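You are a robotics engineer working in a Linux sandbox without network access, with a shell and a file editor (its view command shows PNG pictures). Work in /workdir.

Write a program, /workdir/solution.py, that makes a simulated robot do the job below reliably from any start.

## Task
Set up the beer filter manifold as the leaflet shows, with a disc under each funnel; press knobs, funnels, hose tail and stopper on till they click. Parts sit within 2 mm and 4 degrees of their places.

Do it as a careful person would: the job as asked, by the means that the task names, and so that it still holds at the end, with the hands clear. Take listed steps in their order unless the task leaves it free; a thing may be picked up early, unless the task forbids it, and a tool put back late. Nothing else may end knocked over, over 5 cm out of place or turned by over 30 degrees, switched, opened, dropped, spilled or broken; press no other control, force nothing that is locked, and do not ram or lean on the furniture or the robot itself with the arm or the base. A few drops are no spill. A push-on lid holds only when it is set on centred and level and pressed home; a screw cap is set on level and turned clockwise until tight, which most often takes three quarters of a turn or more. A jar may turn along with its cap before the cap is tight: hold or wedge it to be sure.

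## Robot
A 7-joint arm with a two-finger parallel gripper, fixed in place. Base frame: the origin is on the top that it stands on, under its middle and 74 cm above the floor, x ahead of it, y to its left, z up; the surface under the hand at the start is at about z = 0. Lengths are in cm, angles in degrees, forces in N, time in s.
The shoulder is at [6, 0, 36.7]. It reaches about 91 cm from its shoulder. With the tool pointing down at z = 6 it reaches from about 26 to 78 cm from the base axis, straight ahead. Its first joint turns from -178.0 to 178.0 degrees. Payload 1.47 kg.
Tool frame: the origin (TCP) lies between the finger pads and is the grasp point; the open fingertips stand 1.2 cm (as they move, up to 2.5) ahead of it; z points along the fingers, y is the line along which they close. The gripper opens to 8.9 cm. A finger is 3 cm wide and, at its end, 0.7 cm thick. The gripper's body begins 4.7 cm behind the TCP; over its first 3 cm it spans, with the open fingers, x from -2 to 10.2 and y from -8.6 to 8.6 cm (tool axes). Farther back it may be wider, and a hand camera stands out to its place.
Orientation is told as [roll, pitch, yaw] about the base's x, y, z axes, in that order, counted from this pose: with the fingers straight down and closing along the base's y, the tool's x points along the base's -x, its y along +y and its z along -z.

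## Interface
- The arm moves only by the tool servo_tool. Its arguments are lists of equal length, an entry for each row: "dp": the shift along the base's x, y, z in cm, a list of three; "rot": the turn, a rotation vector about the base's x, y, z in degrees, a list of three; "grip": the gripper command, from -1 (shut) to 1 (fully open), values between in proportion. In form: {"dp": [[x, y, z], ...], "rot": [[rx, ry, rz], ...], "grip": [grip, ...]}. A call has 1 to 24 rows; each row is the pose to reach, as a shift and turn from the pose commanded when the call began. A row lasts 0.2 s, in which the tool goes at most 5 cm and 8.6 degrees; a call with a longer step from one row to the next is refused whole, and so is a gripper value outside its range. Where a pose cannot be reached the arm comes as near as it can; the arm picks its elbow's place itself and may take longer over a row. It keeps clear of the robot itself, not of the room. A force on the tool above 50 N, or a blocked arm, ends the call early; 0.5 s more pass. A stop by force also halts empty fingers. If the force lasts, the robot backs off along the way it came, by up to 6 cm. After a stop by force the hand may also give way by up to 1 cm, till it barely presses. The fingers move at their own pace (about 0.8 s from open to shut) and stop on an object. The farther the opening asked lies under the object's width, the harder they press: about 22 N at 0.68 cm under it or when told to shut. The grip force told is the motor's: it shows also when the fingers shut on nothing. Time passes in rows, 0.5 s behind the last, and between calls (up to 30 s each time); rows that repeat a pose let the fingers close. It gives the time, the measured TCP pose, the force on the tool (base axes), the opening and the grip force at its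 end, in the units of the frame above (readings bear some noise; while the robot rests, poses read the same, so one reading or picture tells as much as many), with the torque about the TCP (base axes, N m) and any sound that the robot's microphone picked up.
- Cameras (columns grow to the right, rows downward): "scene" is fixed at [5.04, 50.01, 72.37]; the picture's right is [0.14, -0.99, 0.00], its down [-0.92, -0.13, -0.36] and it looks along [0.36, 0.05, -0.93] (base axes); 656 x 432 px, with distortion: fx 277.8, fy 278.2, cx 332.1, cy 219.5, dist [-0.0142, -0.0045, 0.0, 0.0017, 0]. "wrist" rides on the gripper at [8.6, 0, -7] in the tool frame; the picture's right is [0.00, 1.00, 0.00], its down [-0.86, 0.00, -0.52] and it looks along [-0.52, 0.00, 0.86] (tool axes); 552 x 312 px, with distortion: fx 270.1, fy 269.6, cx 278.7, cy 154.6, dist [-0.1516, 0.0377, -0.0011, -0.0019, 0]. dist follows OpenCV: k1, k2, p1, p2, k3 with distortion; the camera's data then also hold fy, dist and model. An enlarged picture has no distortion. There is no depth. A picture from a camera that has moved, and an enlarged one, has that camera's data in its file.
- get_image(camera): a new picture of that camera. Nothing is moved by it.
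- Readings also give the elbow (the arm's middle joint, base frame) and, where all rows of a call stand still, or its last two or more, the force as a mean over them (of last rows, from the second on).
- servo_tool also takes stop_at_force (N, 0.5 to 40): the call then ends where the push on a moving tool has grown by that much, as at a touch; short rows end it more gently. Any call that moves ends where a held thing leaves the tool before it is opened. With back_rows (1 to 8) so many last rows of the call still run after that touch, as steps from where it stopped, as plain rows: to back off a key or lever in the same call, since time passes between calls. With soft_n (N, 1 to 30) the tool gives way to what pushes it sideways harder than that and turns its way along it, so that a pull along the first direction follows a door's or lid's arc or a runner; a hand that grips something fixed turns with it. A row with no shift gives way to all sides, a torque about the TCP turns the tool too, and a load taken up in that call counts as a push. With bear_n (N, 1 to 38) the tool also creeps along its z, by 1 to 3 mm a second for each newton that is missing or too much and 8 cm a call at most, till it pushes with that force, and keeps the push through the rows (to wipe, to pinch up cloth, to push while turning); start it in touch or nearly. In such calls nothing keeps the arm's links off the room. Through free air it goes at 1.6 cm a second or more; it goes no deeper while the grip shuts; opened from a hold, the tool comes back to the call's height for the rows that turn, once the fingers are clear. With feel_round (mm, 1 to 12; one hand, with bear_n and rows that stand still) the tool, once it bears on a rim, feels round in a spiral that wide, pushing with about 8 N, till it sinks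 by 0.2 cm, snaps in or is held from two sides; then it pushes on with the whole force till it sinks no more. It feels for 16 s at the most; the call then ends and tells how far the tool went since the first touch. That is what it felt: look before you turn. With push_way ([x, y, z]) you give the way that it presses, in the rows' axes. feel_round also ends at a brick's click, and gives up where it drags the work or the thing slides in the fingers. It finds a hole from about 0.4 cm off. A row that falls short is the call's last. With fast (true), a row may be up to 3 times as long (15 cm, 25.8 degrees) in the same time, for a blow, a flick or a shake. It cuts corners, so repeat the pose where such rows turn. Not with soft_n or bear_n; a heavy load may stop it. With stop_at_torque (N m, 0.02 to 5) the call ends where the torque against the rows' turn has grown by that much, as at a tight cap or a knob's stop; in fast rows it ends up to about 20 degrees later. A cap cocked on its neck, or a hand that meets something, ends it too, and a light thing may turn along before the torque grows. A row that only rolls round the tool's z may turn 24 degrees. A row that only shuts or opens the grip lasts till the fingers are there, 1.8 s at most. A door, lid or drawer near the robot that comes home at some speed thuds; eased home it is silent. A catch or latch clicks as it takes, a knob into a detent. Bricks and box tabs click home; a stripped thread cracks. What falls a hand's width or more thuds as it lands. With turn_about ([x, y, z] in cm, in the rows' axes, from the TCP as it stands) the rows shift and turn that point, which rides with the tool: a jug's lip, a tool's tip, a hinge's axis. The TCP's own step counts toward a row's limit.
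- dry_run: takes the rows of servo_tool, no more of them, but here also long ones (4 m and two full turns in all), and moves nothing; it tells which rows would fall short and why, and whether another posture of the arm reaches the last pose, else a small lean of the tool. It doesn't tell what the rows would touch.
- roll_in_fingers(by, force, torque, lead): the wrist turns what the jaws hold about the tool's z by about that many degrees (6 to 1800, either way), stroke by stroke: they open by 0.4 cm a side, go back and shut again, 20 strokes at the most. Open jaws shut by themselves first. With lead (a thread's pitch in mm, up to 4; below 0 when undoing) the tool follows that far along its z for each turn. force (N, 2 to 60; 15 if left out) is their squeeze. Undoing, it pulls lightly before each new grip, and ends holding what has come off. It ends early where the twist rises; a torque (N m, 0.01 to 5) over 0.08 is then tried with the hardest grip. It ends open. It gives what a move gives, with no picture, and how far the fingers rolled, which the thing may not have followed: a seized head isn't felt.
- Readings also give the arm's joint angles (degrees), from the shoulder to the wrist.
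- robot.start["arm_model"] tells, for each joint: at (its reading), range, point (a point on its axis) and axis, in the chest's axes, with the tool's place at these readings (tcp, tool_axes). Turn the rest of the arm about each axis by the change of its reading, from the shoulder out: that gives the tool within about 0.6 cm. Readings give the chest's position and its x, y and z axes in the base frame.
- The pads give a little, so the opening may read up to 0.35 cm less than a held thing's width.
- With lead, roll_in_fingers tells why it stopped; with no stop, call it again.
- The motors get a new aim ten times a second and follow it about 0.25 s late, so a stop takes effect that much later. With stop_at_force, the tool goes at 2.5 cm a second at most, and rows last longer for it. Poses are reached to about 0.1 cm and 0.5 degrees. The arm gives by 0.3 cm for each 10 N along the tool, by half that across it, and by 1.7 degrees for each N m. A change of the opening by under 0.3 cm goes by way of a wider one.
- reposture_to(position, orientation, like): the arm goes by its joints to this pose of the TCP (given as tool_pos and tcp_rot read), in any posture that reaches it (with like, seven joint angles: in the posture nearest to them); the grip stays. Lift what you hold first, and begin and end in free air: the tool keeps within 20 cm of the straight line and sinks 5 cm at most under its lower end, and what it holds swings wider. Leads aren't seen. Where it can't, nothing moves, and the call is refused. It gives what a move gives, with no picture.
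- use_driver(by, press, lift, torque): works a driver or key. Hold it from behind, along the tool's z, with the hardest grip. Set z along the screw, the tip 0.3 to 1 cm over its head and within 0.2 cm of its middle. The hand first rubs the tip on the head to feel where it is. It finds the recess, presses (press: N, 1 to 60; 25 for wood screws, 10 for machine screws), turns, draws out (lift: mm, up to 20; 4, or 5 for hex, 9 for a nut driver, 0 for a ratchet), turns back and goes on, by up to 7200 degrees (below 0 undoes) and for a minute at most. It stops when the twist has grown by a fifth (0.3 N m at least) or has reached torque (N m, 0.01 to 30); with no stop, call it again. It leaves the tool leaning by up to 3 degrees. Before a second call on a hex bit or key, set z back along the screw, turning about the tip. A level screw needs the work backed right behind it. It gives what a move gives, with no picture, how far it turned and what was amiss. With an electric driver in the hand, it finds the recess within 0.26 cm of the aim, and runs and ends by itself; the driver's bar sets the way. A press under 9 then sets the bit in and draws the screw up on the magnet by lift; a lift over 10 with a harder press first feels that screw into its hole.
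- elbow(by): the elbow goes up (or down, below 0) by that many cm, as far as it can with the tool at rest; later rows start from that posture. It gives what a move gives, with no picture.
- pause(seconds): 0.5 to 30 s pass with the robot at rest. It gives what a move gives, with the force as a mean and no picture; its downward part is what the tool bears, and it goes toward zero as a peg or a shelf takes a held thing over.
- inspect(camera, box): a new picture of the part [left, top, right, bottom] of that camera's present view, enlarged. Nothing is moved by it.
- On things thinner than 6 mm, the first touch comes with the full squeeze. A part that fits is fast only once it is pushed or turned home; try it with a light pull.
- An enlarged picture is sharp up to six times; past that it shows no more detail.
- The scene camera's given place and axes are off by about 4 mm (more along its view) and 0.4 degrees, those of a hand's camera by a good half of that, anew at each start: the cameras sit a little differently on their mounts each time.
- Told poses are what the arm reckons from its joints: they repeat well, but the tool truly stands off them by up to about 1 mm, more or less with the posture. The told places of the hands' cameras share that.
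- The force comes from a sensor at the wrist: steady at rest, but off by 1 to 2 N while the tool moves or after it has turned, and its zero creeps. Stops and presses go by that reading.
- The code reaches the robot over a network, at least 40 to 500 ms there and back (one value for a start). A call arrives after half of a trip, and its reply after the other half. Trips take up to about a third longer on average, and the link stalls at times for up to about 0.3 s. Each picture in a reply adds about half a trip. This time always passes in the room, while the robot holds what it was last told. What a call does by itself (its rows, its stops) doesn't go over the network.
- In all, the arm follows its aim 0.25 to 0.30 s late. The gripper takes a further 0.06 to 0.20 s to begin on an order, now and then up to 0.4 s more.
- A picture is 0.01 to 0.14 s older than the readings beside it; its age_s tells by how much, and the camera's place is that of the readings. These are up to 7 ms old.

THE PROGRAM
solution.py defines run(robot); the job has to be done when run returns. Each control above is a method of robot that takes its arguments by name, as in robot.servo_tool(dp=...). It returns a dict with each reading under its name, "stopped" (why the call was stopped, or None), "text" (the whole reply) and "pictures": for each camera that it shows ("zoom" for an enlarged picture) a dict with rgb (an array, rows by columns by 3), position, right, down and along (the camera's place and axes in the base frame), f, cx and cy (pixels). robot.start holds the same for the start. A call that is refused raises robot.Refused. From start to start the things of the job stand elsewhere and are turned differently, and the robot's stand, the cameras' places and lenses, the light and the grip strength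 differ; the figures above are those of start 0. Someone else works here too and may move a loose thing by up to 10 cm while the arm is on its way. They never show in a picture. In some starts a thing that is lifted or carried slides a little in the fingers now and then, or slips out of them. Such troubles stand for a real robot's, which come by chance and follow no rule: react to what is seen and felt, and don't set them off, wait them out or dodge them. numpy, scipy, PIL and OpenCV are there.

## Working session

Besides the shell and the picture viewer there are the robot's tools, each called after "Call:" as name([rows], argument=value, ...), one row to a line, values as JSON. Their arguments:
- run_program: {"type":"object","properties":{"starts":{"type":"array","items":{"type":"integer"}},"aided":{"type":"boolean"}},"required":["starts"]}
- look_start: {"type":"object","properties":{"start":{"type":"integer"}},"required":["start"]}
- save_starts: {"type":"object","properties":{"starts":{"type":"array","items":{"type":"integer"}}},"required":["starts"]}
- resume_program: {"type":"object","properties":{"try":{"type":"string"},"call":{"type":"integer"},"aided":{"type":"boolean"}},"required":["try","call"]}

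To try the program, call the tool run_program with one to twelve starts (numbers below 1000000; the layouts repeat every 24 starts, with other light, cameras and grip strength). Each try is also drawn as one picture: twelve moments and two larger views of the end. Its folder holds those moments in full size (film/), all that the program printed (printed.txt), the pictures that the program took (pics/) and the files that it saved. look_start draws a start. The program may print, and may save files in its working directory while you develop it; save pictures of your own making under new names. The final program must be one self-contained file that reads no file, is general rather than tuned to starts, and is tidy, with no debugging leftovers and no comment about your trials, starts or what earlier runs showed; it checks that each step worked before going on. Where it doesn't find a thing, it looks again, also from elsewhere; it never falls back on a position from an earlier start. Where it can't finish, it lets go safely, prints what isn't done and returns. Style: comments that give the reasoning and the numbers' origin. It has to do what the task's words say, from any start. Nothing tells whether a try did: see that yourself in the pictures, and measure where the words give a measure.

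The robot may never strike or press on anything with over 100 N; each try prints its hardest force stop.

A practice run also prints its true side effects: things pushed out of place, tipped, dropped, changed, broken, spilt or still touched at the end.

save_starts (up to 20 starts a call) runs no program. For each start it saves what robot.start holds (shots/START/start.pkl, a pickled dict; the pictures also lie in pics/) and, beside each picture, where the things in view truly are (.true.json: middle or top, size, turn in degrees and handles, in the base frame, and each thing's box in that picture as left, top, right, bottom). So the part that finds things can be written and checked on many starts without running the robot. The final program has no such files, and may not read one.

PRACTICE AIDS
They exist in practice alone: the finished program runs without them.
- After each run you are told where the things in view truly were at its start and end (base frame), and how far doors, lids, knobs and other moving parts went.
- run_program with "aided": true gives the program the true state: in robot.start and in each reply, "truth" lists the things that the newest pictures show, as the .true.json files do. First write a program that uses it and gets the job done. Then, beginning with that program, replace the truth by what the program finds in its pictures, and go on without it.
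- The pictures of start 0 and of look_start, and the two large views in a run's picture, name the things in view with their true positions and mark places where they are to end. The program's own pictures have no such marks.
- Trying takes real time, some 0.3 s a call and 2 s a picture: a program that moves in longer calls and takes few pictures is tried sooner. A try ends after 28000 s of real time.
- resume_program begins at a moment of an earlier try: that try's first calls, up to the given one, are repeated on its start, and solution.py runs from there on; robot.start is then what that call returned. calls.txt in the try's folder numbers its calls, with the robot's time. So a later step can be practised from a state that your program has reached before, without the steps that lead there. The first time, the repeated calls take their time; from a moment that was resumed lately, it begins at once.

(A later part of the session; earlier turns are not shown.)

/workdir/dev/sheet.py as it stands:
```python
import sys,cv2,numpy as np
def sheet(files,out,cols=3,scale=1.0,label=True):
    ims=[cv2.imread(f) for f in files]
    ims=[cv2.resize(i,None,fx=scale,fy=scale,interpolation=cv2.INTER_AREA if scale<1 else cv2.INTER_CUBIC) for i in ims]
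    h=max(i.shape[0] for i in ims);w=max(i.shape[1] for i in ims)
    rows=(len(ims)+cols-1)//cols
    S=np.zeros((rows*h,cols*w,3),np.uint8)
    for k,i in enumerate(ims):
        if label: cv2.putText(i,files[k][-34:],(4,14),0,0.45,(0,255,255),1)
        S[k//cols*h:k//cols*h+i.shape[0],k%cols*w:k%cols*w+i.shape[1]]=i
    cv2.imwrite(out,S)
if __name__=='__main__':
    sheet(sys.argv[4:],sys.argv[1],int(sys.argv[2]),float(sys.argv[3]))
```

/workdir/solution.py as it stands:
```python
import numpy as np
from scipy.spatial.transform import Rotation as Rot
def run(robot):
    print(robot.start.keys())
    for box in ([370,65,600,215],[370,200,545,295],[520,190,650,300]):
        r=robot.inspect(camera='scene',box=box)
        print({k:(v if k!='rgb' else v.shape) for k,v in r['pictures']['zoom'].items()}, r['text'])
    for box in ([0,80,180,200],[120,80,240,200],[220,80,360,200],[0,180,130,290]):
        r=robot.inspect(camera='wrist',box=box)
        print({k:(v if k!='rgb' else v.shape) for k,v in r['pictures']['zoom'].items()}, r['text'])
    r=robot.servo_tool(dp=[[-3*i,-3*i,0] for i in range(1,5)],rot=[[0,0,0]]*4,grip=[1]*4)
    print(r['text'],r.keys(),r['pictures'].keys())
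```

View /workdir/dev/s.png

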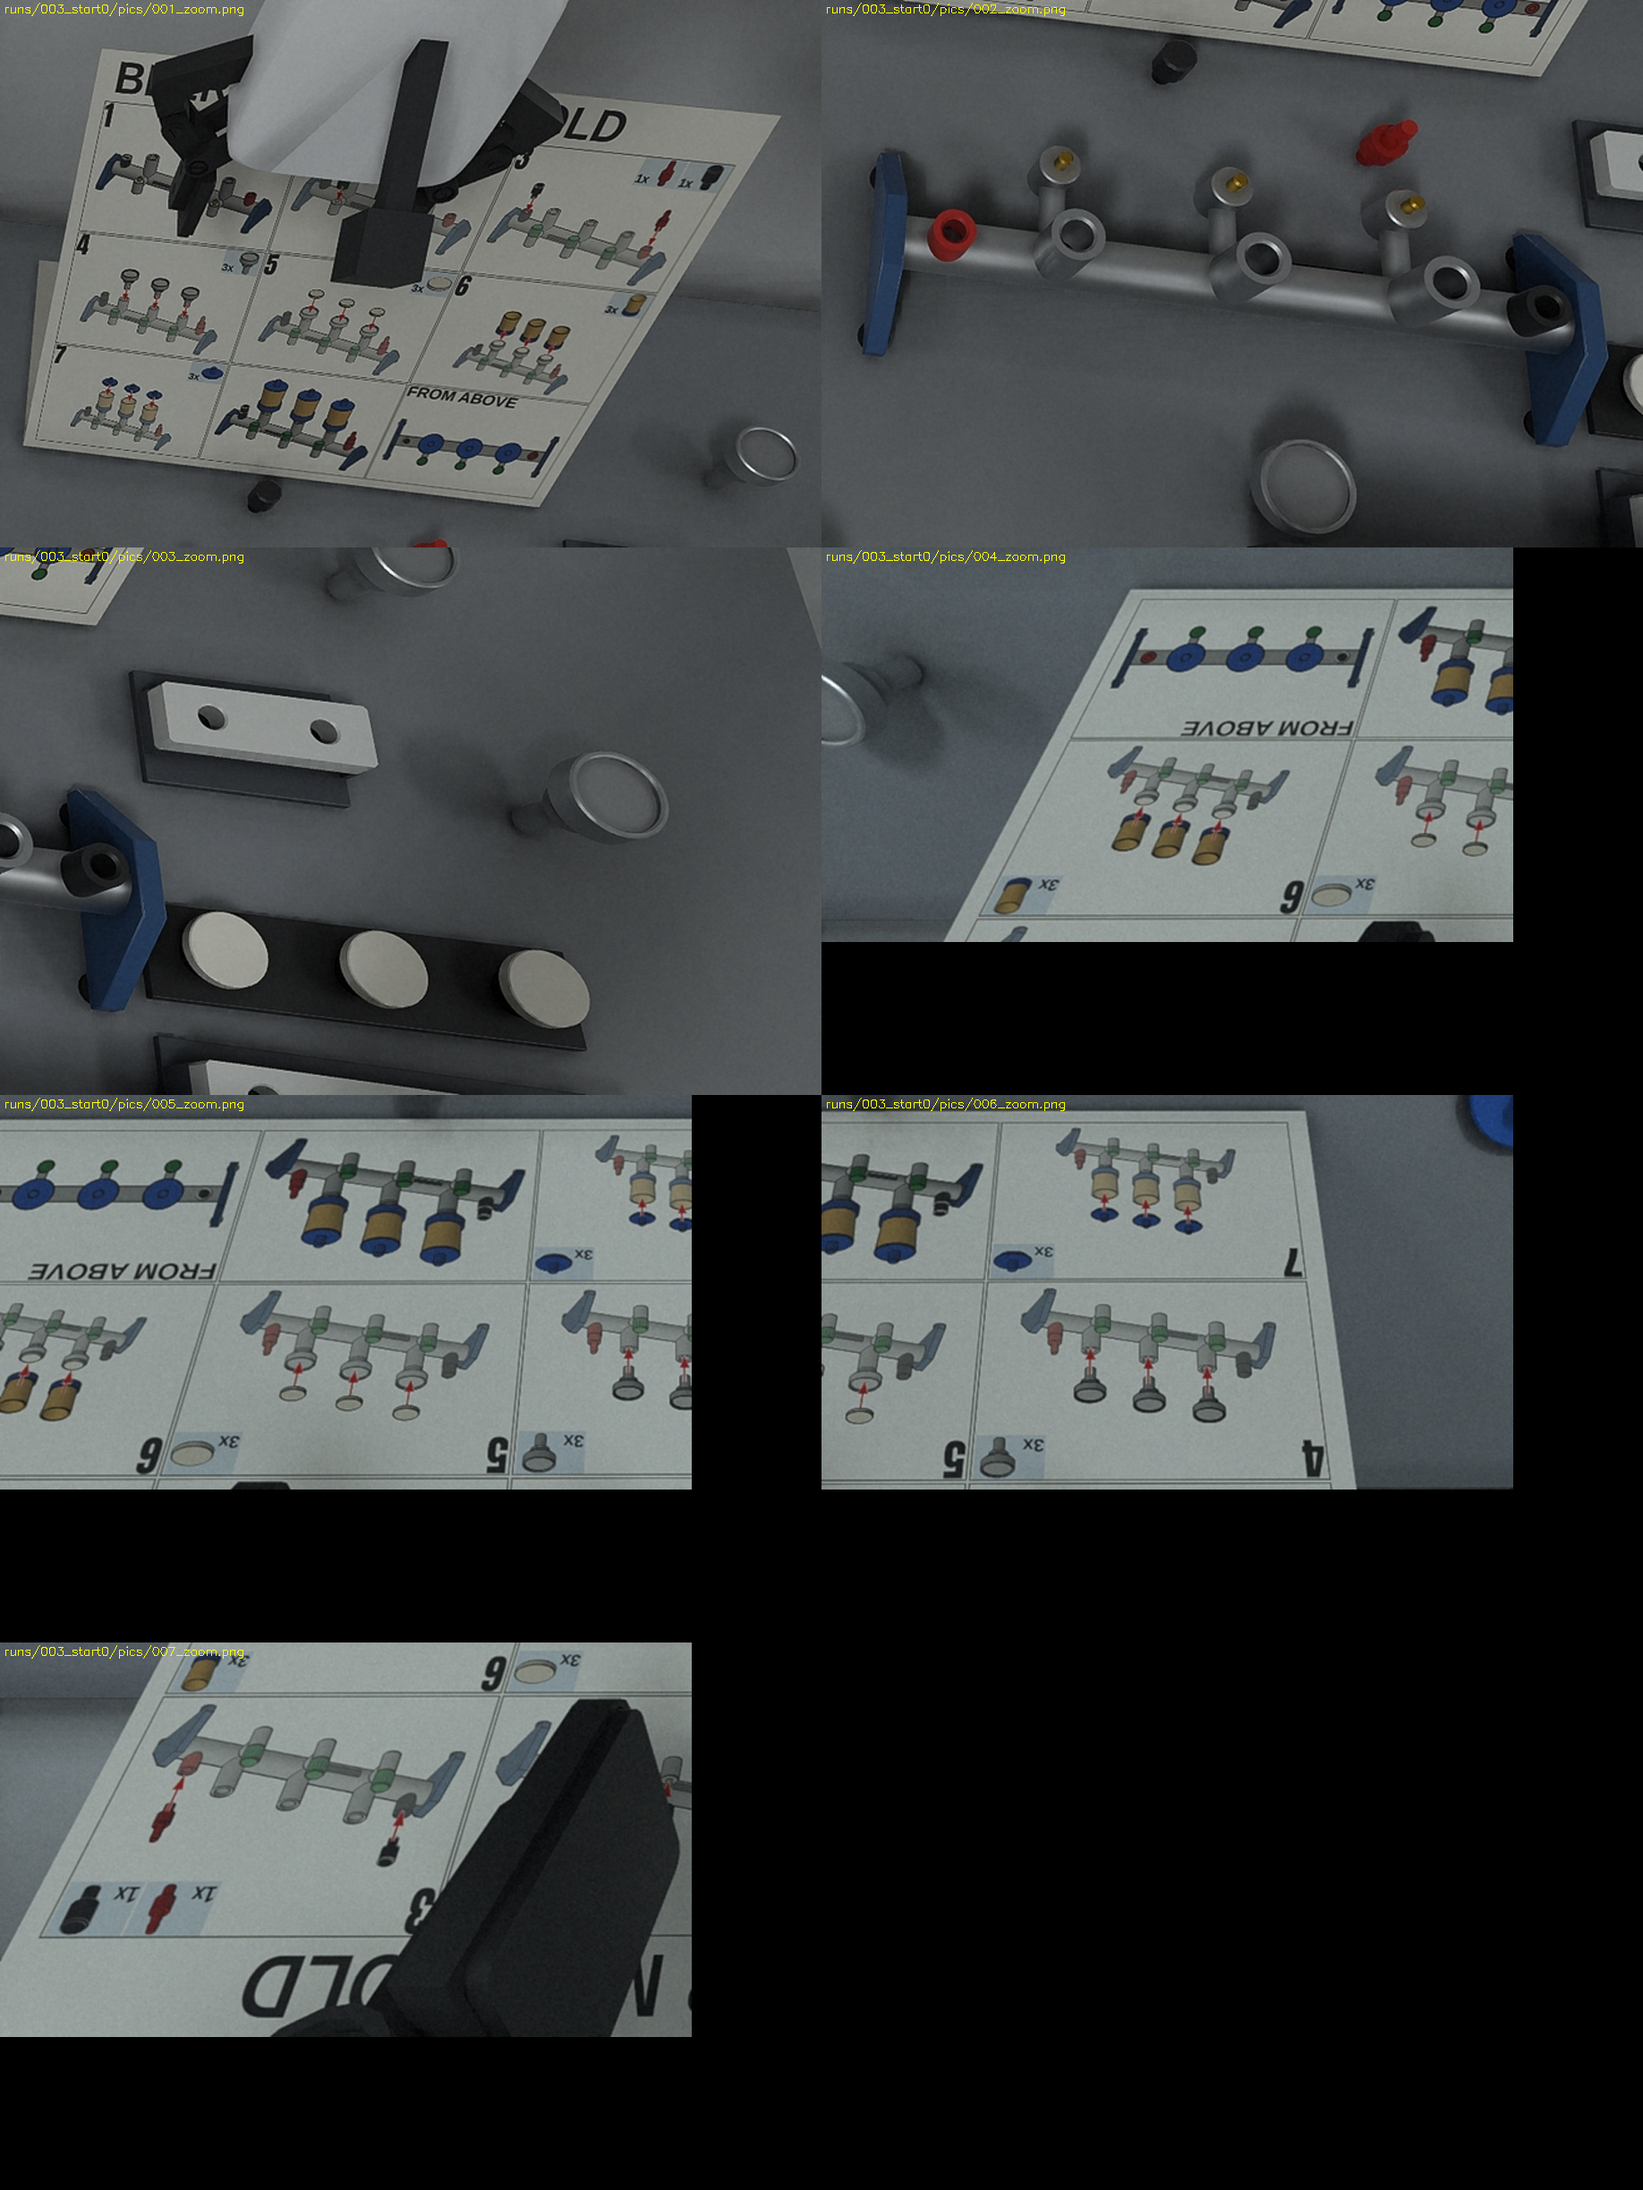

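```bash
cd /workdir; cat > dev/lib0.py <<'E'
import numpy as np, cv2
from scipy.spatial.transform import Rotation as Rot
R0=np.diag([-1.,1,-1]); AX=np.array([6.,0])
def rv(v): return Rot.from_rotvec(np.radians(v)).as_matrix()
def vr(R): return np.degrees(Rot.from_matrix(R).as_rotvec())
def wrap(a): return (a+180)%360-180
def hand(heading,lean=0.):
    "heading: direction of the camera side; lean>0: fingers point toward the camera side"
    return rv([0,0,heading-180])@R0@rv([0,lean,0])
def split(p,R):
    d=p[:2]-AX; th=np.degrees(np.arctan2(d[1],d[0])); 
    z=R[:,2]; a=np.cross([0,0,-1.],z); s=np.linalg.norm(a)
    sw=a/s*np.degrees(np.arctan2(s,-z[2])) if s>1e-9 else np.zeros(3)
    x=rv(-sw)@R[:,0]
    sw=rv([0,0,-th])@sw
    return np.array([np.hypot(*d),th,p[2],wrap(np.degrees(np.arctan2(x[1],x[0]))-th),sw[0],sw[1]])
def join(q):
    p=np.array([AX[0]+q[0]*np.cos(np.radians(q[1])),q[0]*np.sin(np.radians(q[1])),q[2]])
    return p,rv([0,0,q[1]])@rv([q[4],q[5],0])@hand(q[3])
CAMP=np.array([8.6,0,-7.]); 
class Arm:
    def __init__(s,robot):
        s.r=robot; s.take(robot.start); s.grip=1.; s.w=dict(robot.start['pictures']['wrist'])
        s.Rc=s.R.T@np.array([s.w['right'],s.w['down'],s.w['along']]).T; s.pc=s.R.T@(s.w['position']-s.p)
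    def take(s,r):
        s.last=r; s.p=np.array(r['tool_pos']); s.R=Rot.from_euler('xyz',r['tcp_rot'],degrees=True).as_matrix()@R0; return r
    def rows(s,poses,**kw):
        for i in range(0,len(poses),24):
            c=poses[i:i+24]
            r=s.take(s.r.servo_tool(dp=[(p-s.p).tolist() for p,R in c],rot=[vr(R@s.R.T).tolist() for p,R in c],grip=[s.grip]*len(c),**kw))
            if r['stopped']: print('STOP',r['stopped']); break
        return r
    def go(s,p,R,step=4.,turn=7.5):
        p=np.array(p,float); a=split(s.p,s.R); b=split(p,R)
        if abs(a[3]-b[3])>180 and abs(s.last['joint angles'][6])>0: pass
        n=1
        while True:
            P=[join(a+(b-a)*k/n) for k in range(n+1)]
            if all(np.linalg.norm(u[0]-v[0])<step and np.linalg.norm(vr(u[1]@v[1].T))<turn for u,v in zip(P,P[1:])): break
            n+=1
        r=s.rows(P[1:]+[P[-1]])
        return r
    def line(s,p,R=None,step=2.,**kw):
        p=np.array(p,float); R=s.R if R is None else R
        w=vr(R@s.R.T); n=int(max(np.linalg.norm(p-s.p)/step,np.linalg.norm(w)/7))+1
        return s.rows([(s.p+(p-s.p)*k/n,rv(w*k/n)@s.R) for k in range(1,n+1)],**kw)
    def gr(s,g):
        s.grip=g; return s.rows([(s.p,s.R)])
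    def zoom(s,X,size):
        c=s.p+s.R@s.pc; v=(s.R@s.Rc).T@(np.array(X)-c); w=s.w
        K=np.array([[w['f'],0,w['cx']],[0,w['fy'],w['cy']],[0,0,1]])
        u=cv2.projectPoints(v[None],np.zeros(3),np.zeros(3),K,w['dist'])[0].ravel()
        h=max(size/2/v[2]*w['f'],26); 
        b=[u[0]-h*552/312,u[1]-h,u[0]+h*552/312,u[1]+h]
        b=[int(np.clip(b[0],0,552)),int(np.clip(b[1],0,312)),int(np.clip(b[2],0,552)),int(np.clip(b[3],0,312))]
        return s.r.inspect(camera='wrist',box=b)['pictures']['zoom']
    def view(s,X,heading,dist,lean=0.,up=0.):
        R=hand(heading,lean); d=R@s.Rc@np.array([0,-np.sin(np.radians(up)),np.cos(np.radians(up))])
        return np.array(X)-d*dist-R@s.pc,R
    def show(s,tag=''):
        r=s.last; print(tag,r['t'],r['tool_pos'],r['tcp_rot'],'F',r['contact_force'],'T',r['torque'],'gap',r['finger_gap'],r['grip_force'],'J',r['joint angles'],r['stopped'])
E
cat > dev/e1.py <<'E'
def run(robot):
    A=Arm(robot)
    def look(X,heading,dist,lean,size,up=10):
        p,R=A.view(X,heading,dist,lean,up)
        if A.p[2]<25: A.line([A.p[0],A.p[1],25],step=4)
        A.go([p[0],p[1],max(25,p[2])],R); A.line(p,R,step=4); A.show(str(X))
        for x,sz in size: A.zoom(x,sz)
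    def one(X,heading,dist,lean,size): look(X,heading,dist,lean,[(X,size)])
    one([6.9,45,3.4],-20,24,0,10); one([6.9,45,3.4],-20,26,-45,10)
    one([18.9,50.4,1.4],-20,22,0,7); one([18.9,50.4,1.4],-20,24,-45,6)
    one([33,65.1,1],-40,22,0,4); one([33,65.1,1],-60,24,-45,4)
    one([36.3,-22.3,2.7],-100,24,0,8); one([36.3,-22.3,2.7],-100,26,-45,8)
    one([26.2,-19.2,2.1],-100,24,0,6);one([26.2,-19.2,2.1],-100,26,-45,6)
    one([40,10,2],90,25,0,8)
    look([28,21,5],0,32,0,[([28,y,5],11) for y in (8,21,34)])
    look([28,21,5],90,32,0,[([28,y,5],11) for y in (8,21,34)])
    look([28,21,5],-90,32,0,[([28,y,5],11) for y in (8,21,34)])
E
cat dev/lib0.py dev/e1.py > solution.py
```

```text
(no output)
```

Call:
run_program(starts=[0], aided=true)

```text
start 0: the program ran to its end; ended at 91 s after 63 calls; force stops 0; side effects: none; picture: runs/004_start0/film.png
truly, at the start (base frame, cm): filter manifold middle [28.4, 20.9, 4.1], turned 90.0 degrees; filter head middle [17.4, 17.7, 2.7], turned 69.0 degrees; sintered disc middle [26.0, -3.2, 2.1], turned -89.0 degrees; funnel lid middle [43.5, 52.7, 1.4], turned 167.0 degrees; filter head middle [36.3, -22.3, 2.7], turned 13.0 degrees; sintered disc middle [26.1, -11.2, 2.1], turned -89.0 degrees; funnel lid middle [1.0, 69.1, 1.4], turned 148.0 degrees; filter head middle [49.6, -14.6, 2.7], turned -108.0 degrees; sintered disc middle [26.2, -19.2, 2.1], turned -89.0 degrees; funnel lid middle [18.9, 50.4, 1.4], turned -82.0 degrees; filter funnel middle [6.9, 45.0, 3.4], turned -99.0 degrees; valve knob middle [44.7, 62.9, 1.0], turned 53.0 degrees; filter funnel middle [10.0, 56.3, 3.4], turned 95.0 degrees; valve knob middle [29.8, 72.3, 1.0], turned -39.0 degrees; filter funnel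 middle [19.8, 65.2, 3.4], turned 17.0 degrees; valve knob middle [33.0, 65.1, 1.0], turned 159.0 degrees
truly, at the end (base frame, cm): filter manifold middle [28.4, 20.9, 4.1], turned 90.0 degrees; filter head middle [17.4, 17.7, 2.7], turned 69.0 degrees; sintered disc middle [26.0, -3.2, 2.1], turned -89.0 degrees; funnel lid middle [43.5, 52.7, 1.4], turned 167.0 degrees; filter head middle [36.3, -22.3, 2.7], turned 13.0 degrees; sintered disc middle [26.1, -11.2, 2.1], turned -89.0 degrees; funnel lid middle [1.0, 69.1, 1.4], turned 148.0 degrees; sintered disc middle [26.2, -19.2, 2.1], turned -89.0 degrees; funnel lid middle [18.9, 50.4, 1.4], turned -82.0 degrees; filter funnel middle [6.9, 45.0, 3.4], turned -99.0 degrees; valve knob middle [44.7, 62.9, 1.0], turned 53.0 degrees; filter funnel middle [10.0, 56.3, 3.4], turned 95.0 degrees; valve knob middle [29.8, 72.3, 1.0], turned -39.0 degrees; filter funnel middle [19.8, 65.2, 3.4], turned 17.0 degrees; valve knob middle [33.0, 65.1, 1.0], turned 159.0 degrees; hose tail middle [38.3, 11.0, 2.5], turned -31.0 degrees
[6.9, 45, 3.4] 8.0 [7.04, 44.88, 18.66] [0.0, -0.2, 159.9] F [0.8, 0.0, -0.1] T [-0.01, 0.12, -0.02] gap 8.88 0.1 J [61.6, 9.6, 27.1, 132.0, -6.6, 39.6, 113.5] None
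[6.9, 45, 3.4] 12.8 [18.84, 40.57, 14.88] [0.1, -45.1, 160.1] F [0.4, 0.2, 0.0] T [-0.06, 0.04, 0.01] gap 8.88 0.0 J [43.2, 21.6, 10.8, 128.0, 48.2, 57.3, 37.0] None
[18.9, 50.4, 1.4] 17.7 [18.36, 50.6, 14.82] [-0.1, -0.1, 160.2] F [0.7, 0.0, 0.4] T [-0.02, 0.09, -0.02] gap 8.88 0.0 J [64.0, 25.0, 12.8, 116.5, -8.4, 39.3, 101.9] None
[18.9, 50.4, 1.4] 23.0 [29.12, 46.72, 12.09] [0.0, -45.1, 160.1] F [0.7, 0.7, 0.0] T [-0.11, 0.08, 0.06] gap 8.88 0.0 J [36.2, 41.7, 14.0, 101.0, 36.4, 62.9, 44.0] None
[33, 65.1, 1] 29.0 [32.6, 65.51, 14.72] [-0.3, 0.0, 140.0] F [0.2, -0.2, 0.3] T [0.02, 0.03, -0.01] gap 8.88 0.2 J [68.2, 62.4, -0.5, 50.6, 0.4, 66.7, 107.8] None
[33, 65.1, 1] 35.8 [38.35, 55.59, 11.82] [-0.3, -44.9, 120.4] F [0.9, 0.0, -0.1] T [-0.03, 0.12, 0.06] gap 8.88 0.1 J [33.2, 47.3, 20.7, 96.3, 51.8, 36.4, 63.2] None
[36.3, -22.3, 2.7] 45.9 [36.2, -22.53, 18.05] [0.2, 0.3, 79.9] F [0.4, -0.1, 0.1] T [-0.01, 0.06, -0.02] gap 8.88 0.0 J [-13.8, -2.7, -22.9, 147.1, -2.5, 35.4, 65.5] None
[36.3, -22.3, 2.7] 51.7 [34.06, -34.94, 14.24] [-0.2, -45.2, 80.0] F [-0.1, 0.1, -0.2] T [-0.03, -0.01, -0.05] gap 8.88 0.0 J [-40.4, 44.3, -30.0, 94.9, 40.6, 92.1, 13.3] None
[26.2, -19.2, 2.1] 56.6 [26.14, -19.38, 17.4] [0.1, -0.1, 80.0] F [0.0, 0.2, 0.1] T [-0.06, 0.0, -0.01] gap 8.88 0.1 J [-23.0, -22.0, -24.2, 165.7, -15.3, 35.6, 66.9] None
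[26.2, -19.2, 2.1] 61.6 [23.92, -31.72, 13.59] [0.2, -45.0, 79.7] F [0.3, -0.2, -0.3] T [0.03, 0.01, 0.02] gap 8.88 0.0 J [-35.9, 38.5, -40.9, 112.1, 37.6, 88.1, 1.2] None
[40, 10, 2] 71.3 [40.14, 10.52, 18.34] [0.1, 0.2, -90.2] F [0.7, 0.2, 0.1] T [-0.06, 0.11, 0.0] gap 8.88 0.0 J [19.9, -6.5, -2.9, 151.1, -0.3, 35.3, -72.6] None
[28, 21, 5] 76.7 [31.09, 20.94, 27.79] [-0.1, -0.1, -179.9] F [0.8, 0.1, -0.1] T [-0.04, 0.13, -0.01] gap 8.88 0.0 J [17.6, -26.5, 21.1, 149.1, 11.3, 56.4, 30.2] None
[28, 21, 5] 81.7 [28.12, 24.01, 27.74] [-0.3, 0.4, -89.7] F [0.4, -0.1, -0.2] T [-0.02, 0.07, -0.02] gap 8.88 0.1 J [37.0, -25.2, 9.6, 149.5, 5.6, 55.5, -47.8] None
[28, 21, 5] 89.8 [27.92, 17.94, 27.8] [0.2, 0.2, 90.0] F [0.4, 0.1, 0.1] T [-0.04, 0.07, -0.01] gap 8.88 0.0 J [0.2, -42.8, 36.3, 155.0, 26.3, 64.6, 106.5] None
```

```bash
cd /workdir; F=($(ls runs/004_start0/pics/*zoom*.png)); python3 dev/sheet.py dev/s.png 3 1 ${F[@]:0:11};  python3 dev/sheet.py dev/s2.png 3 1 ${F[@]:11}
```

```text
(no output)
```

View /workdir/dev/s.png

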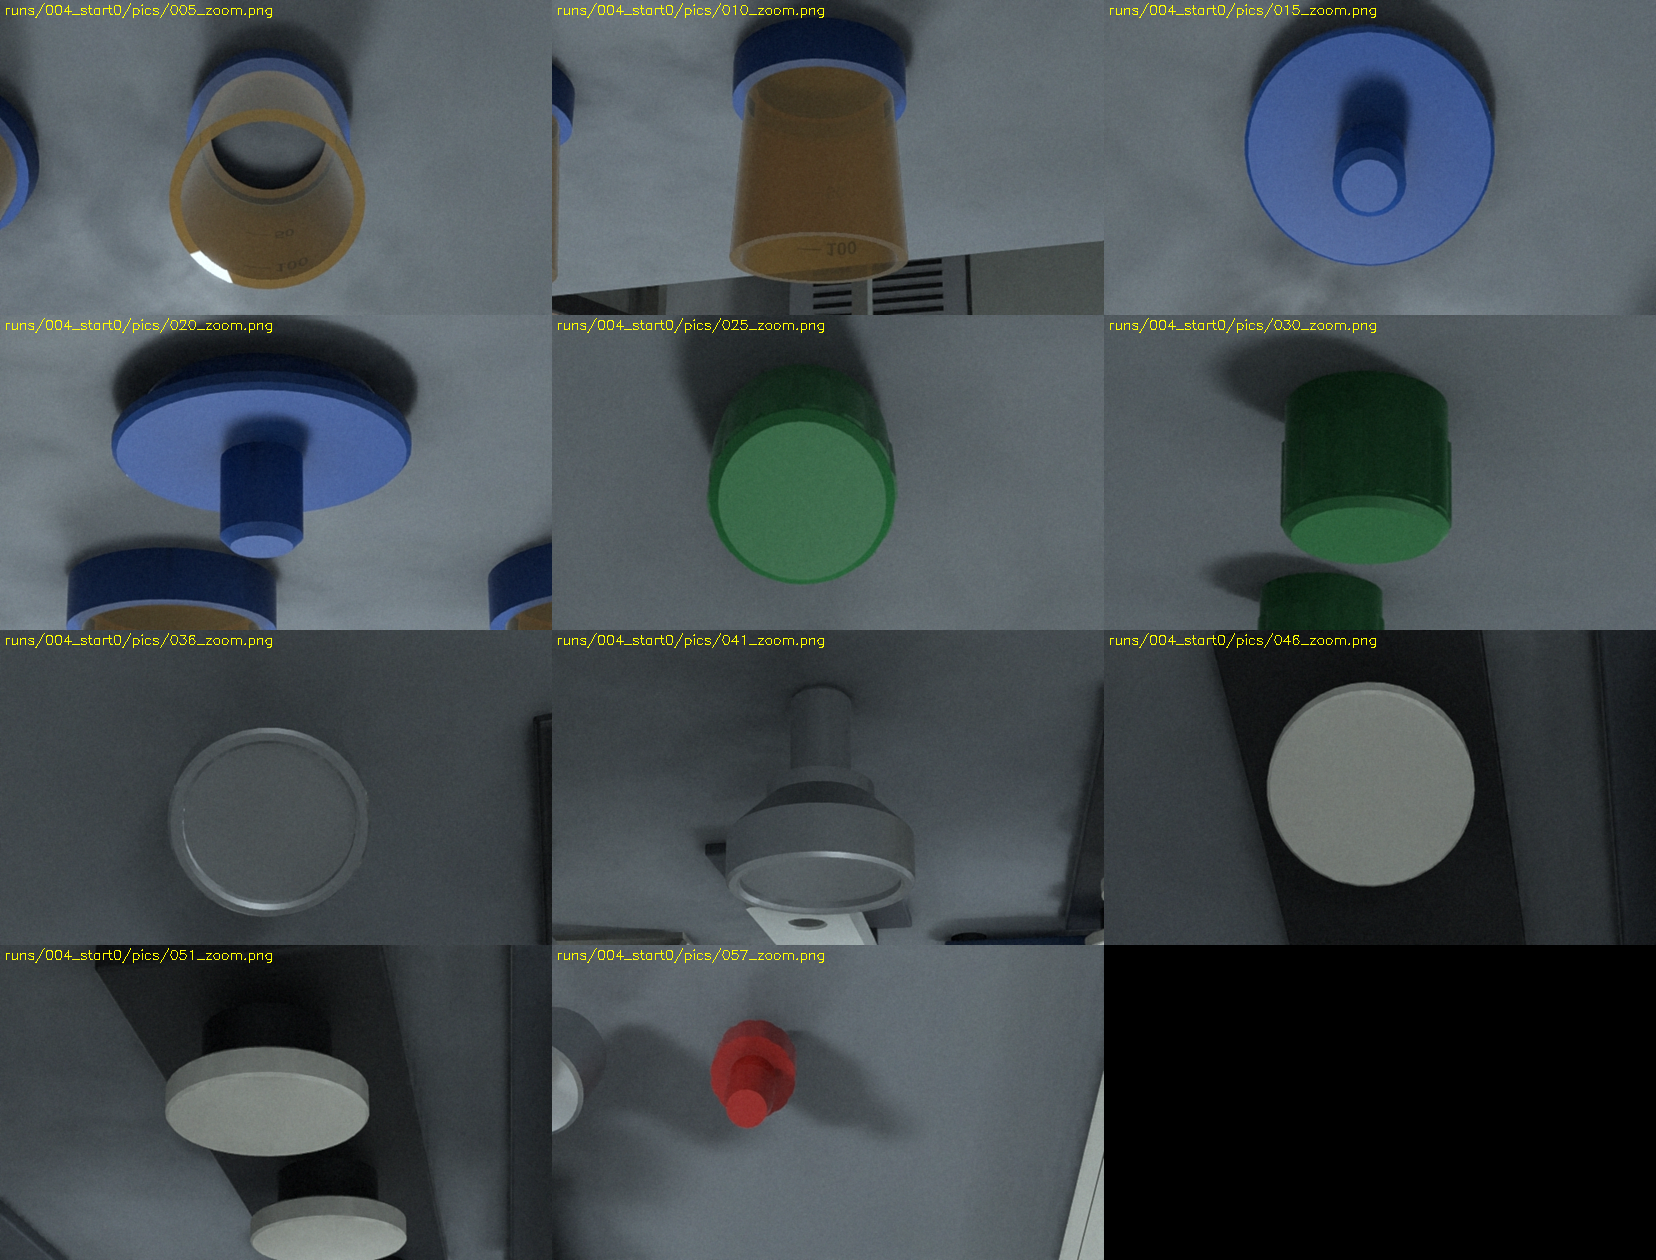

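View /workdir/dev/s2.png

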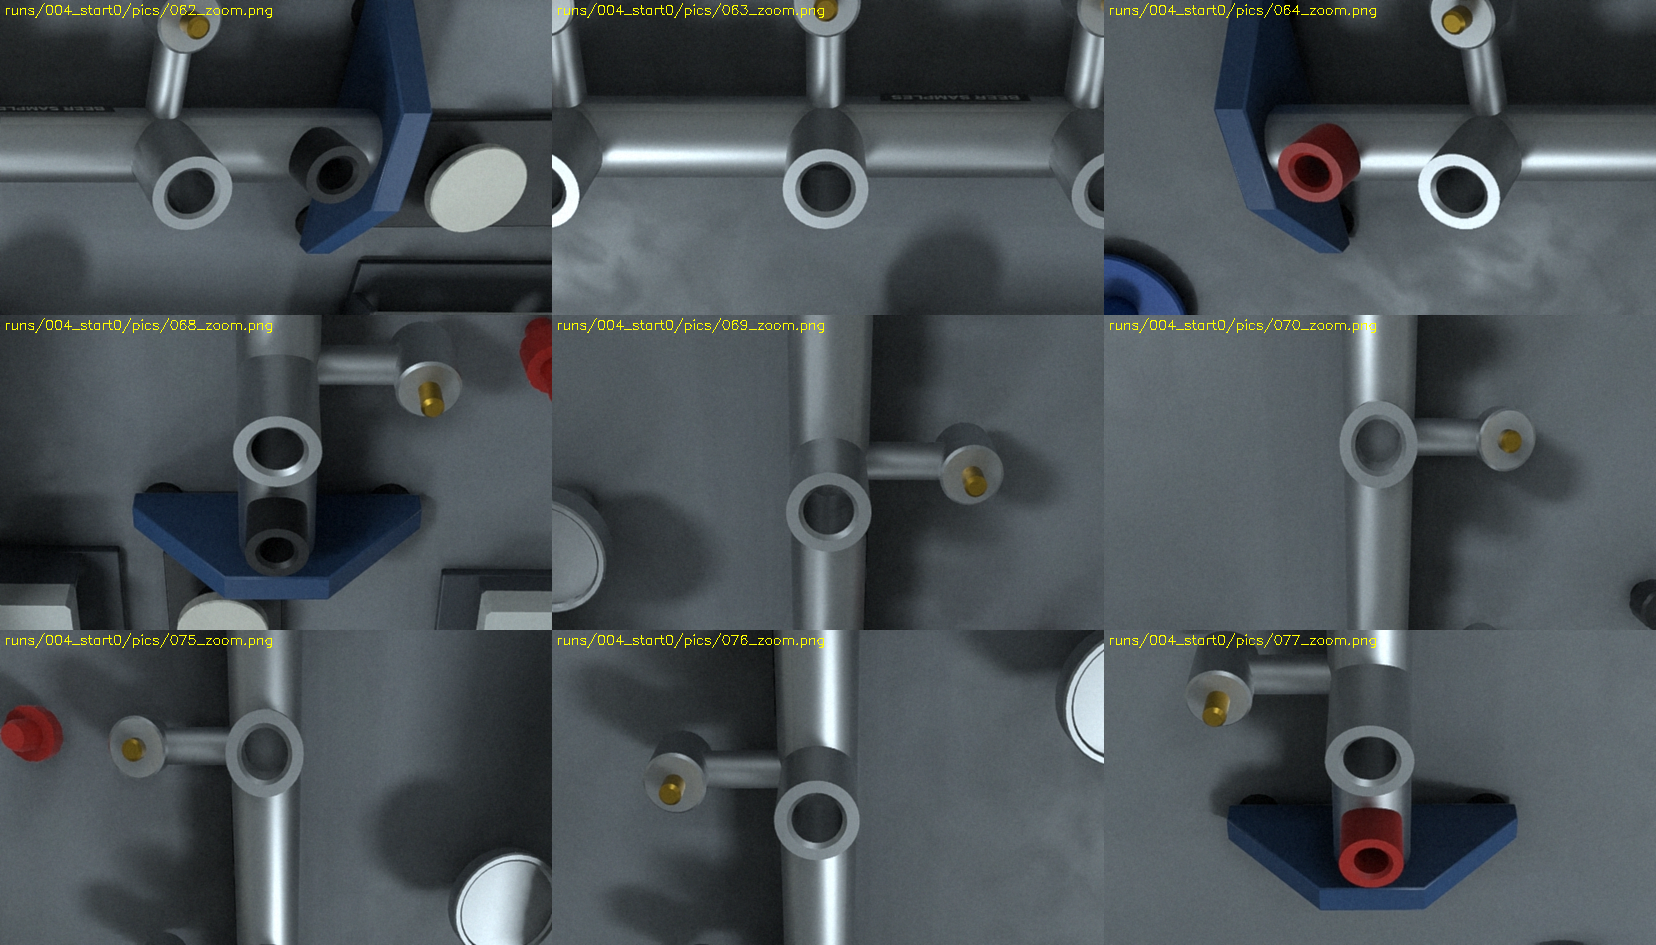

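```bash
cd /workdir; cat > dev/ld.py <<'E'
import json,cv2,numpy as np,glob
def load(f):
    d=json.load(open(f.replace('.png','.json')))
    d={k:(np.array(v) if isinstance(v,list) else v) for k,v in d.items()}
    d['rgb']=cv2.imread(f)[...,::-1].copy(); d['file']=f; return d
def Rc(p): return np.array([p['right'],p['down'],p['along']]).T
def proj(p,X):
    v=(np.asarray(X,float)-p['position'])@Rc(p); return v[...,:2]/v[...,2:]*p['f']+[p['cx'],p['cy']]
def ray(p,u): return Rc(p)@np.array([(u[0]-p['cx'])/p['f'],(u[1]-p['cy'])/p['f'],1])
def atz(p,u,z): d=ray(p,u); return p['position']+d*(z-p['position'][2])/d[2]
def tri(obs):
    A=np.zeros((3,3));b=np.zeros(3)
    for p,u in obs:
        d=ray(p,u);d/=np.linalg.norm(d);M=np.eye(3)-np.outer(d,d);A+=M;b+=M@p['position']
    return np.linalg.solve(A,b)
E
python3 - <<'E'
import sys; sys.path.insert(0,'dev')
from ld import *
L=lambda n:load(f'runs/004_start0/pics/{n:03d}_zoom.png')
print('sock-',tri([(L(62),(192,193)),(L(68),(278,136)),(L(75),(265,123))]))
print('sock0',tri([(L(63),(273,189)),(L(69),(276,196)),(L(76),(265,190))]))
print('sock+',tri([(L(64),(355,191)),(L(70),(274,129)),(L(77),(266,131))]))
print('spin-',tri([(L(62),(198,28)),(L(68),(433,92)),(L(75),(133,119))]))
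print('spin0',tri([(L(63),(275,8)),(L(69),(424,170)),(L(76),(119,164))]))
print('spin+',tri([(L(64),(350,20)),(L(70),(408,126)),(L(77),(110,86))]))
print('red',tri([(L(64),(207,172)),(L(77),(267,232))]))
print('black',tri([(L(62),(335,175)),(L(68),(276,236))]))
print('stopper',atz(load('runs/003_start0/pics/002_zoom.png'),(283,45),3.5))
E
cat > dev/e1.py <<'E'
def run(robot):
    A=Arm(robot)
    def look(X,heading,dist,lean,size,up=10):
        p,R=A.view(X,heading,dist,lean,up)
        if A.p[2]<25: A.line([A.p[0],A.p[1],25],step=4)
        A.go([p[0],p[1],max(25,p[2])],R); A.line(p,R,step=4); A.show(str(X))
        for x,sz in size: A.zoom(x,sz)
    def one(X,heading,dist,lean,size): look(X,heading,dist,lean,[(X,size)])
    look([38.3,11,2.5],-80,26,-45,[([38.3,11,2.5],7),([33.4,11.9,5],5)],up=5)
    look([38.3,11,2.5],-90,24,-20,[([38.3,11,2.5],7),([33.4,11.9,5],5),([28.4,5.4,6],5)],up=5)
    look([43.,22.5,2.],95,26,-45,[([43,22.5,2],7),([33.4,30,5],5),([28.4,36.4,6],6)],up=5)
    look([43.,22.5,2.],95,22,-10,[([43,22.5,2],7),([33.4,30,5],5),([28.4,36.4,6],6)],up=5)
    one([38,-6,2],-90,28,-30,10)
    one([17,-12,2],-90,34,-20,16)
    one([17,-12,2],0,34,0,16)
E
cat dev/lib0.py dev/e1.py > solution.py
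```

```text
sock- [28.2633502  11.11523189  7.77420486]
sock0 [28.2588027 20.8844274  7.7740585]
sock+ [28.26606642 30.64250662  7.7708137 ]
spin- [33.57951852 11.12339741  5.31803794]
spin0 [33.59974532 20.86409795  5.30833845]
spin+ [33.64557603 30.61243831  5.27088384]
red [28.36890412 36.74370578  6.00546052]
black [28.16670904  5.11958454  5.99053412]
stopper [41.28308568 23.64455226  3.5       ]
```

Call:
run_program(starts=[0])

```text
start 0: the program crashed; ended at 31 s after 24 calls; force stops 0; side effects: none; picture: runs/005_start0/film.png
truly, at the start (base frame, cm): filter manifold middle [28.4, 20.9, 4.1], turned 90.0 degrees; filter head middle [17.4, 17.7, 2.7], turned 69.0 degrees; sintered disc middle [26.0, -3.2, 2.1], turned -89.0 degrees; funnel lid middle [43.5, 52.7, 1.4], turned 167.0 degrees; filter head middle [36.3, -22.3, 2.7], turned 13.0 degrees; sintered disc middle [26.1, -11.2, 2.1], turned -89.0 degrees; funnel lid middle [1.0, 69.1, 1.4], turned 148.0 degrees; filter head middle [49.6, -14.6, 2.7], turned -108.0 degrees; sintered disc middle [26.2, -19.2, 2.1], turned -89.0 degrees; funnel lid middle [18.9, 50.4, 1.4], turned -82.0 degrees; filter funnel middle [6.9, 45.0, 3.4], turned -99.0 degrees; valve knob middle [44.7, 62.9, 1.0], turned 53.0 degrees; filter funnel middle [10.0, 56.3, 3.4], turned 95.0 degrees; valve knob middle [29.8, 72.3, 1.0], turned -39.0 degrees; filter funnel middle [19.8, 65.2, 3.4], turned 17.0 degrees; valve knob middle [33.0, 65.1, 1.0], turned 159.0 degrees
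truly, at the end (base frame, cm): filter manifold middle [28.4, 20.9, 4.1], turned 90.0 degrees; filter head middle [17.4, 17.7, 2.7], turned 69.0 degrees; sintered disc middle [26.0, -3.2, 2.1], turned -89.0 degrees; funnel lid middle [43.5, 52.7, 1.4], turned 167.0 degrees; filter head middle [36.3, -22.3, 2.7], turned 13.0 degrees; sintered disc middle [26.1, -11.2, 2.1], turned -89.0 degrees; funnel lid middle [1.0, 69.1, 1.4], turned 148.0 degrees; filter head middle [49.6, -14.6, 2.7], turned -108.0 degrees; sintered disc middle [26.2, -19.2, 2.1], turned -89.0 degrees; funnel lid middle [18.9, 50.4, 1.4], turned -82.0 degrees; filter funnel middle [6.9, 45.0, 3.4], turned -99.0 degrees; valve knob middle [44.7, 62.9, 1.0], turned 53.0 degrees; filter funnel middle [10.0, 56.3, 3.4], turned 95.0 degrees; valve knob middle [29.8, 72.3, 1.0], turned -39.0 degrees; filter funnel middle [19.8, 65.2, 3.4], turned 17.0 degrees; valve knob middle [33.0, 65.1, 1.0], turned 159.0 degrees
[38.3, 11, 2.5] 10.2 [40.68, -2.36, 11.8] [0.1, -45.2, 100.1] F [0.3, 0.2, 0.1] T [-0.05, 0.04, 0.01] gap 8.88 0.1 J [-0.9, 24.0, -23.8, 132.2, 49.1, 68.2, 17.8] None
[38.3, 11, 2.5] 15.0 [38.22, 4.1, 15.35] [-0.1, -20.2, 90.0] F [0.3, -0.2, 0.3] T [-0.01, 0.04, 0.0] gap 8.88 0.3 J [10.8, -5.1, -12.1, 156.6, 35.8, 34.1, 57.8] None
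[43.0, 22.5, 2.0] 25.2 [41.96, 36.1, 11.52] [-0.1, -45.3, -84.9] F [0.6, 0.2, 0.1] T [-0.02, 0.05, -0.06] gap 8.88 0.1 J [46.7, 54.9, 15.8, 76.0, -36.4, 92.8, -22.1] None
[43.0, 22.5, 2.0] 30.5 [42.87, 25.95, 14.32] [-0.2, -10.1, -85.1] F [0.5, 0.0, 0.5] T [0.0, 0.07, -0.03] gap 8.88 0.0 J [20.6, 18.6, 17.7, 126.6, -20.6, 43.3, -41.1] None
Traceback (most recent call last):
  File "solution.py", line 73, in run
    look([43.,22.5,2.],95,22,-10,[([43,22.5,2],7),([33.4,30,5],5),([28.4,36.4,6],6)],up=5)
    ~~~~^^^^^^^^^^^^^^^^^^^^^^^^^^^^^^^^^^^^^^^^^^^^^^^^^^^^^^^^^^^^^^^^^^^^^^^^^^^^^^^^^^
  File "solution.py", line 68, in look
    for x,sz in size: A.zoom(x,sz)
                      ~~~~~~^^^^^^
  File "solution.py", line 56, in zoom
    return s.r.inspect(camera='wrist',box=b)['pictures']['zoom']
           ~~~~~~~~~~~^^^^^^^^^^^^^^^^^^^^^^
Refused: the box must be [left, top, right, bottom]
```

```bash
cd /workdir; F=($(ls runs/005_start0/pics/*zoom*.png)); python3 dev/sheet.py dev/s.png 3 1 ${F[@]}
```

```text
(no output)
```

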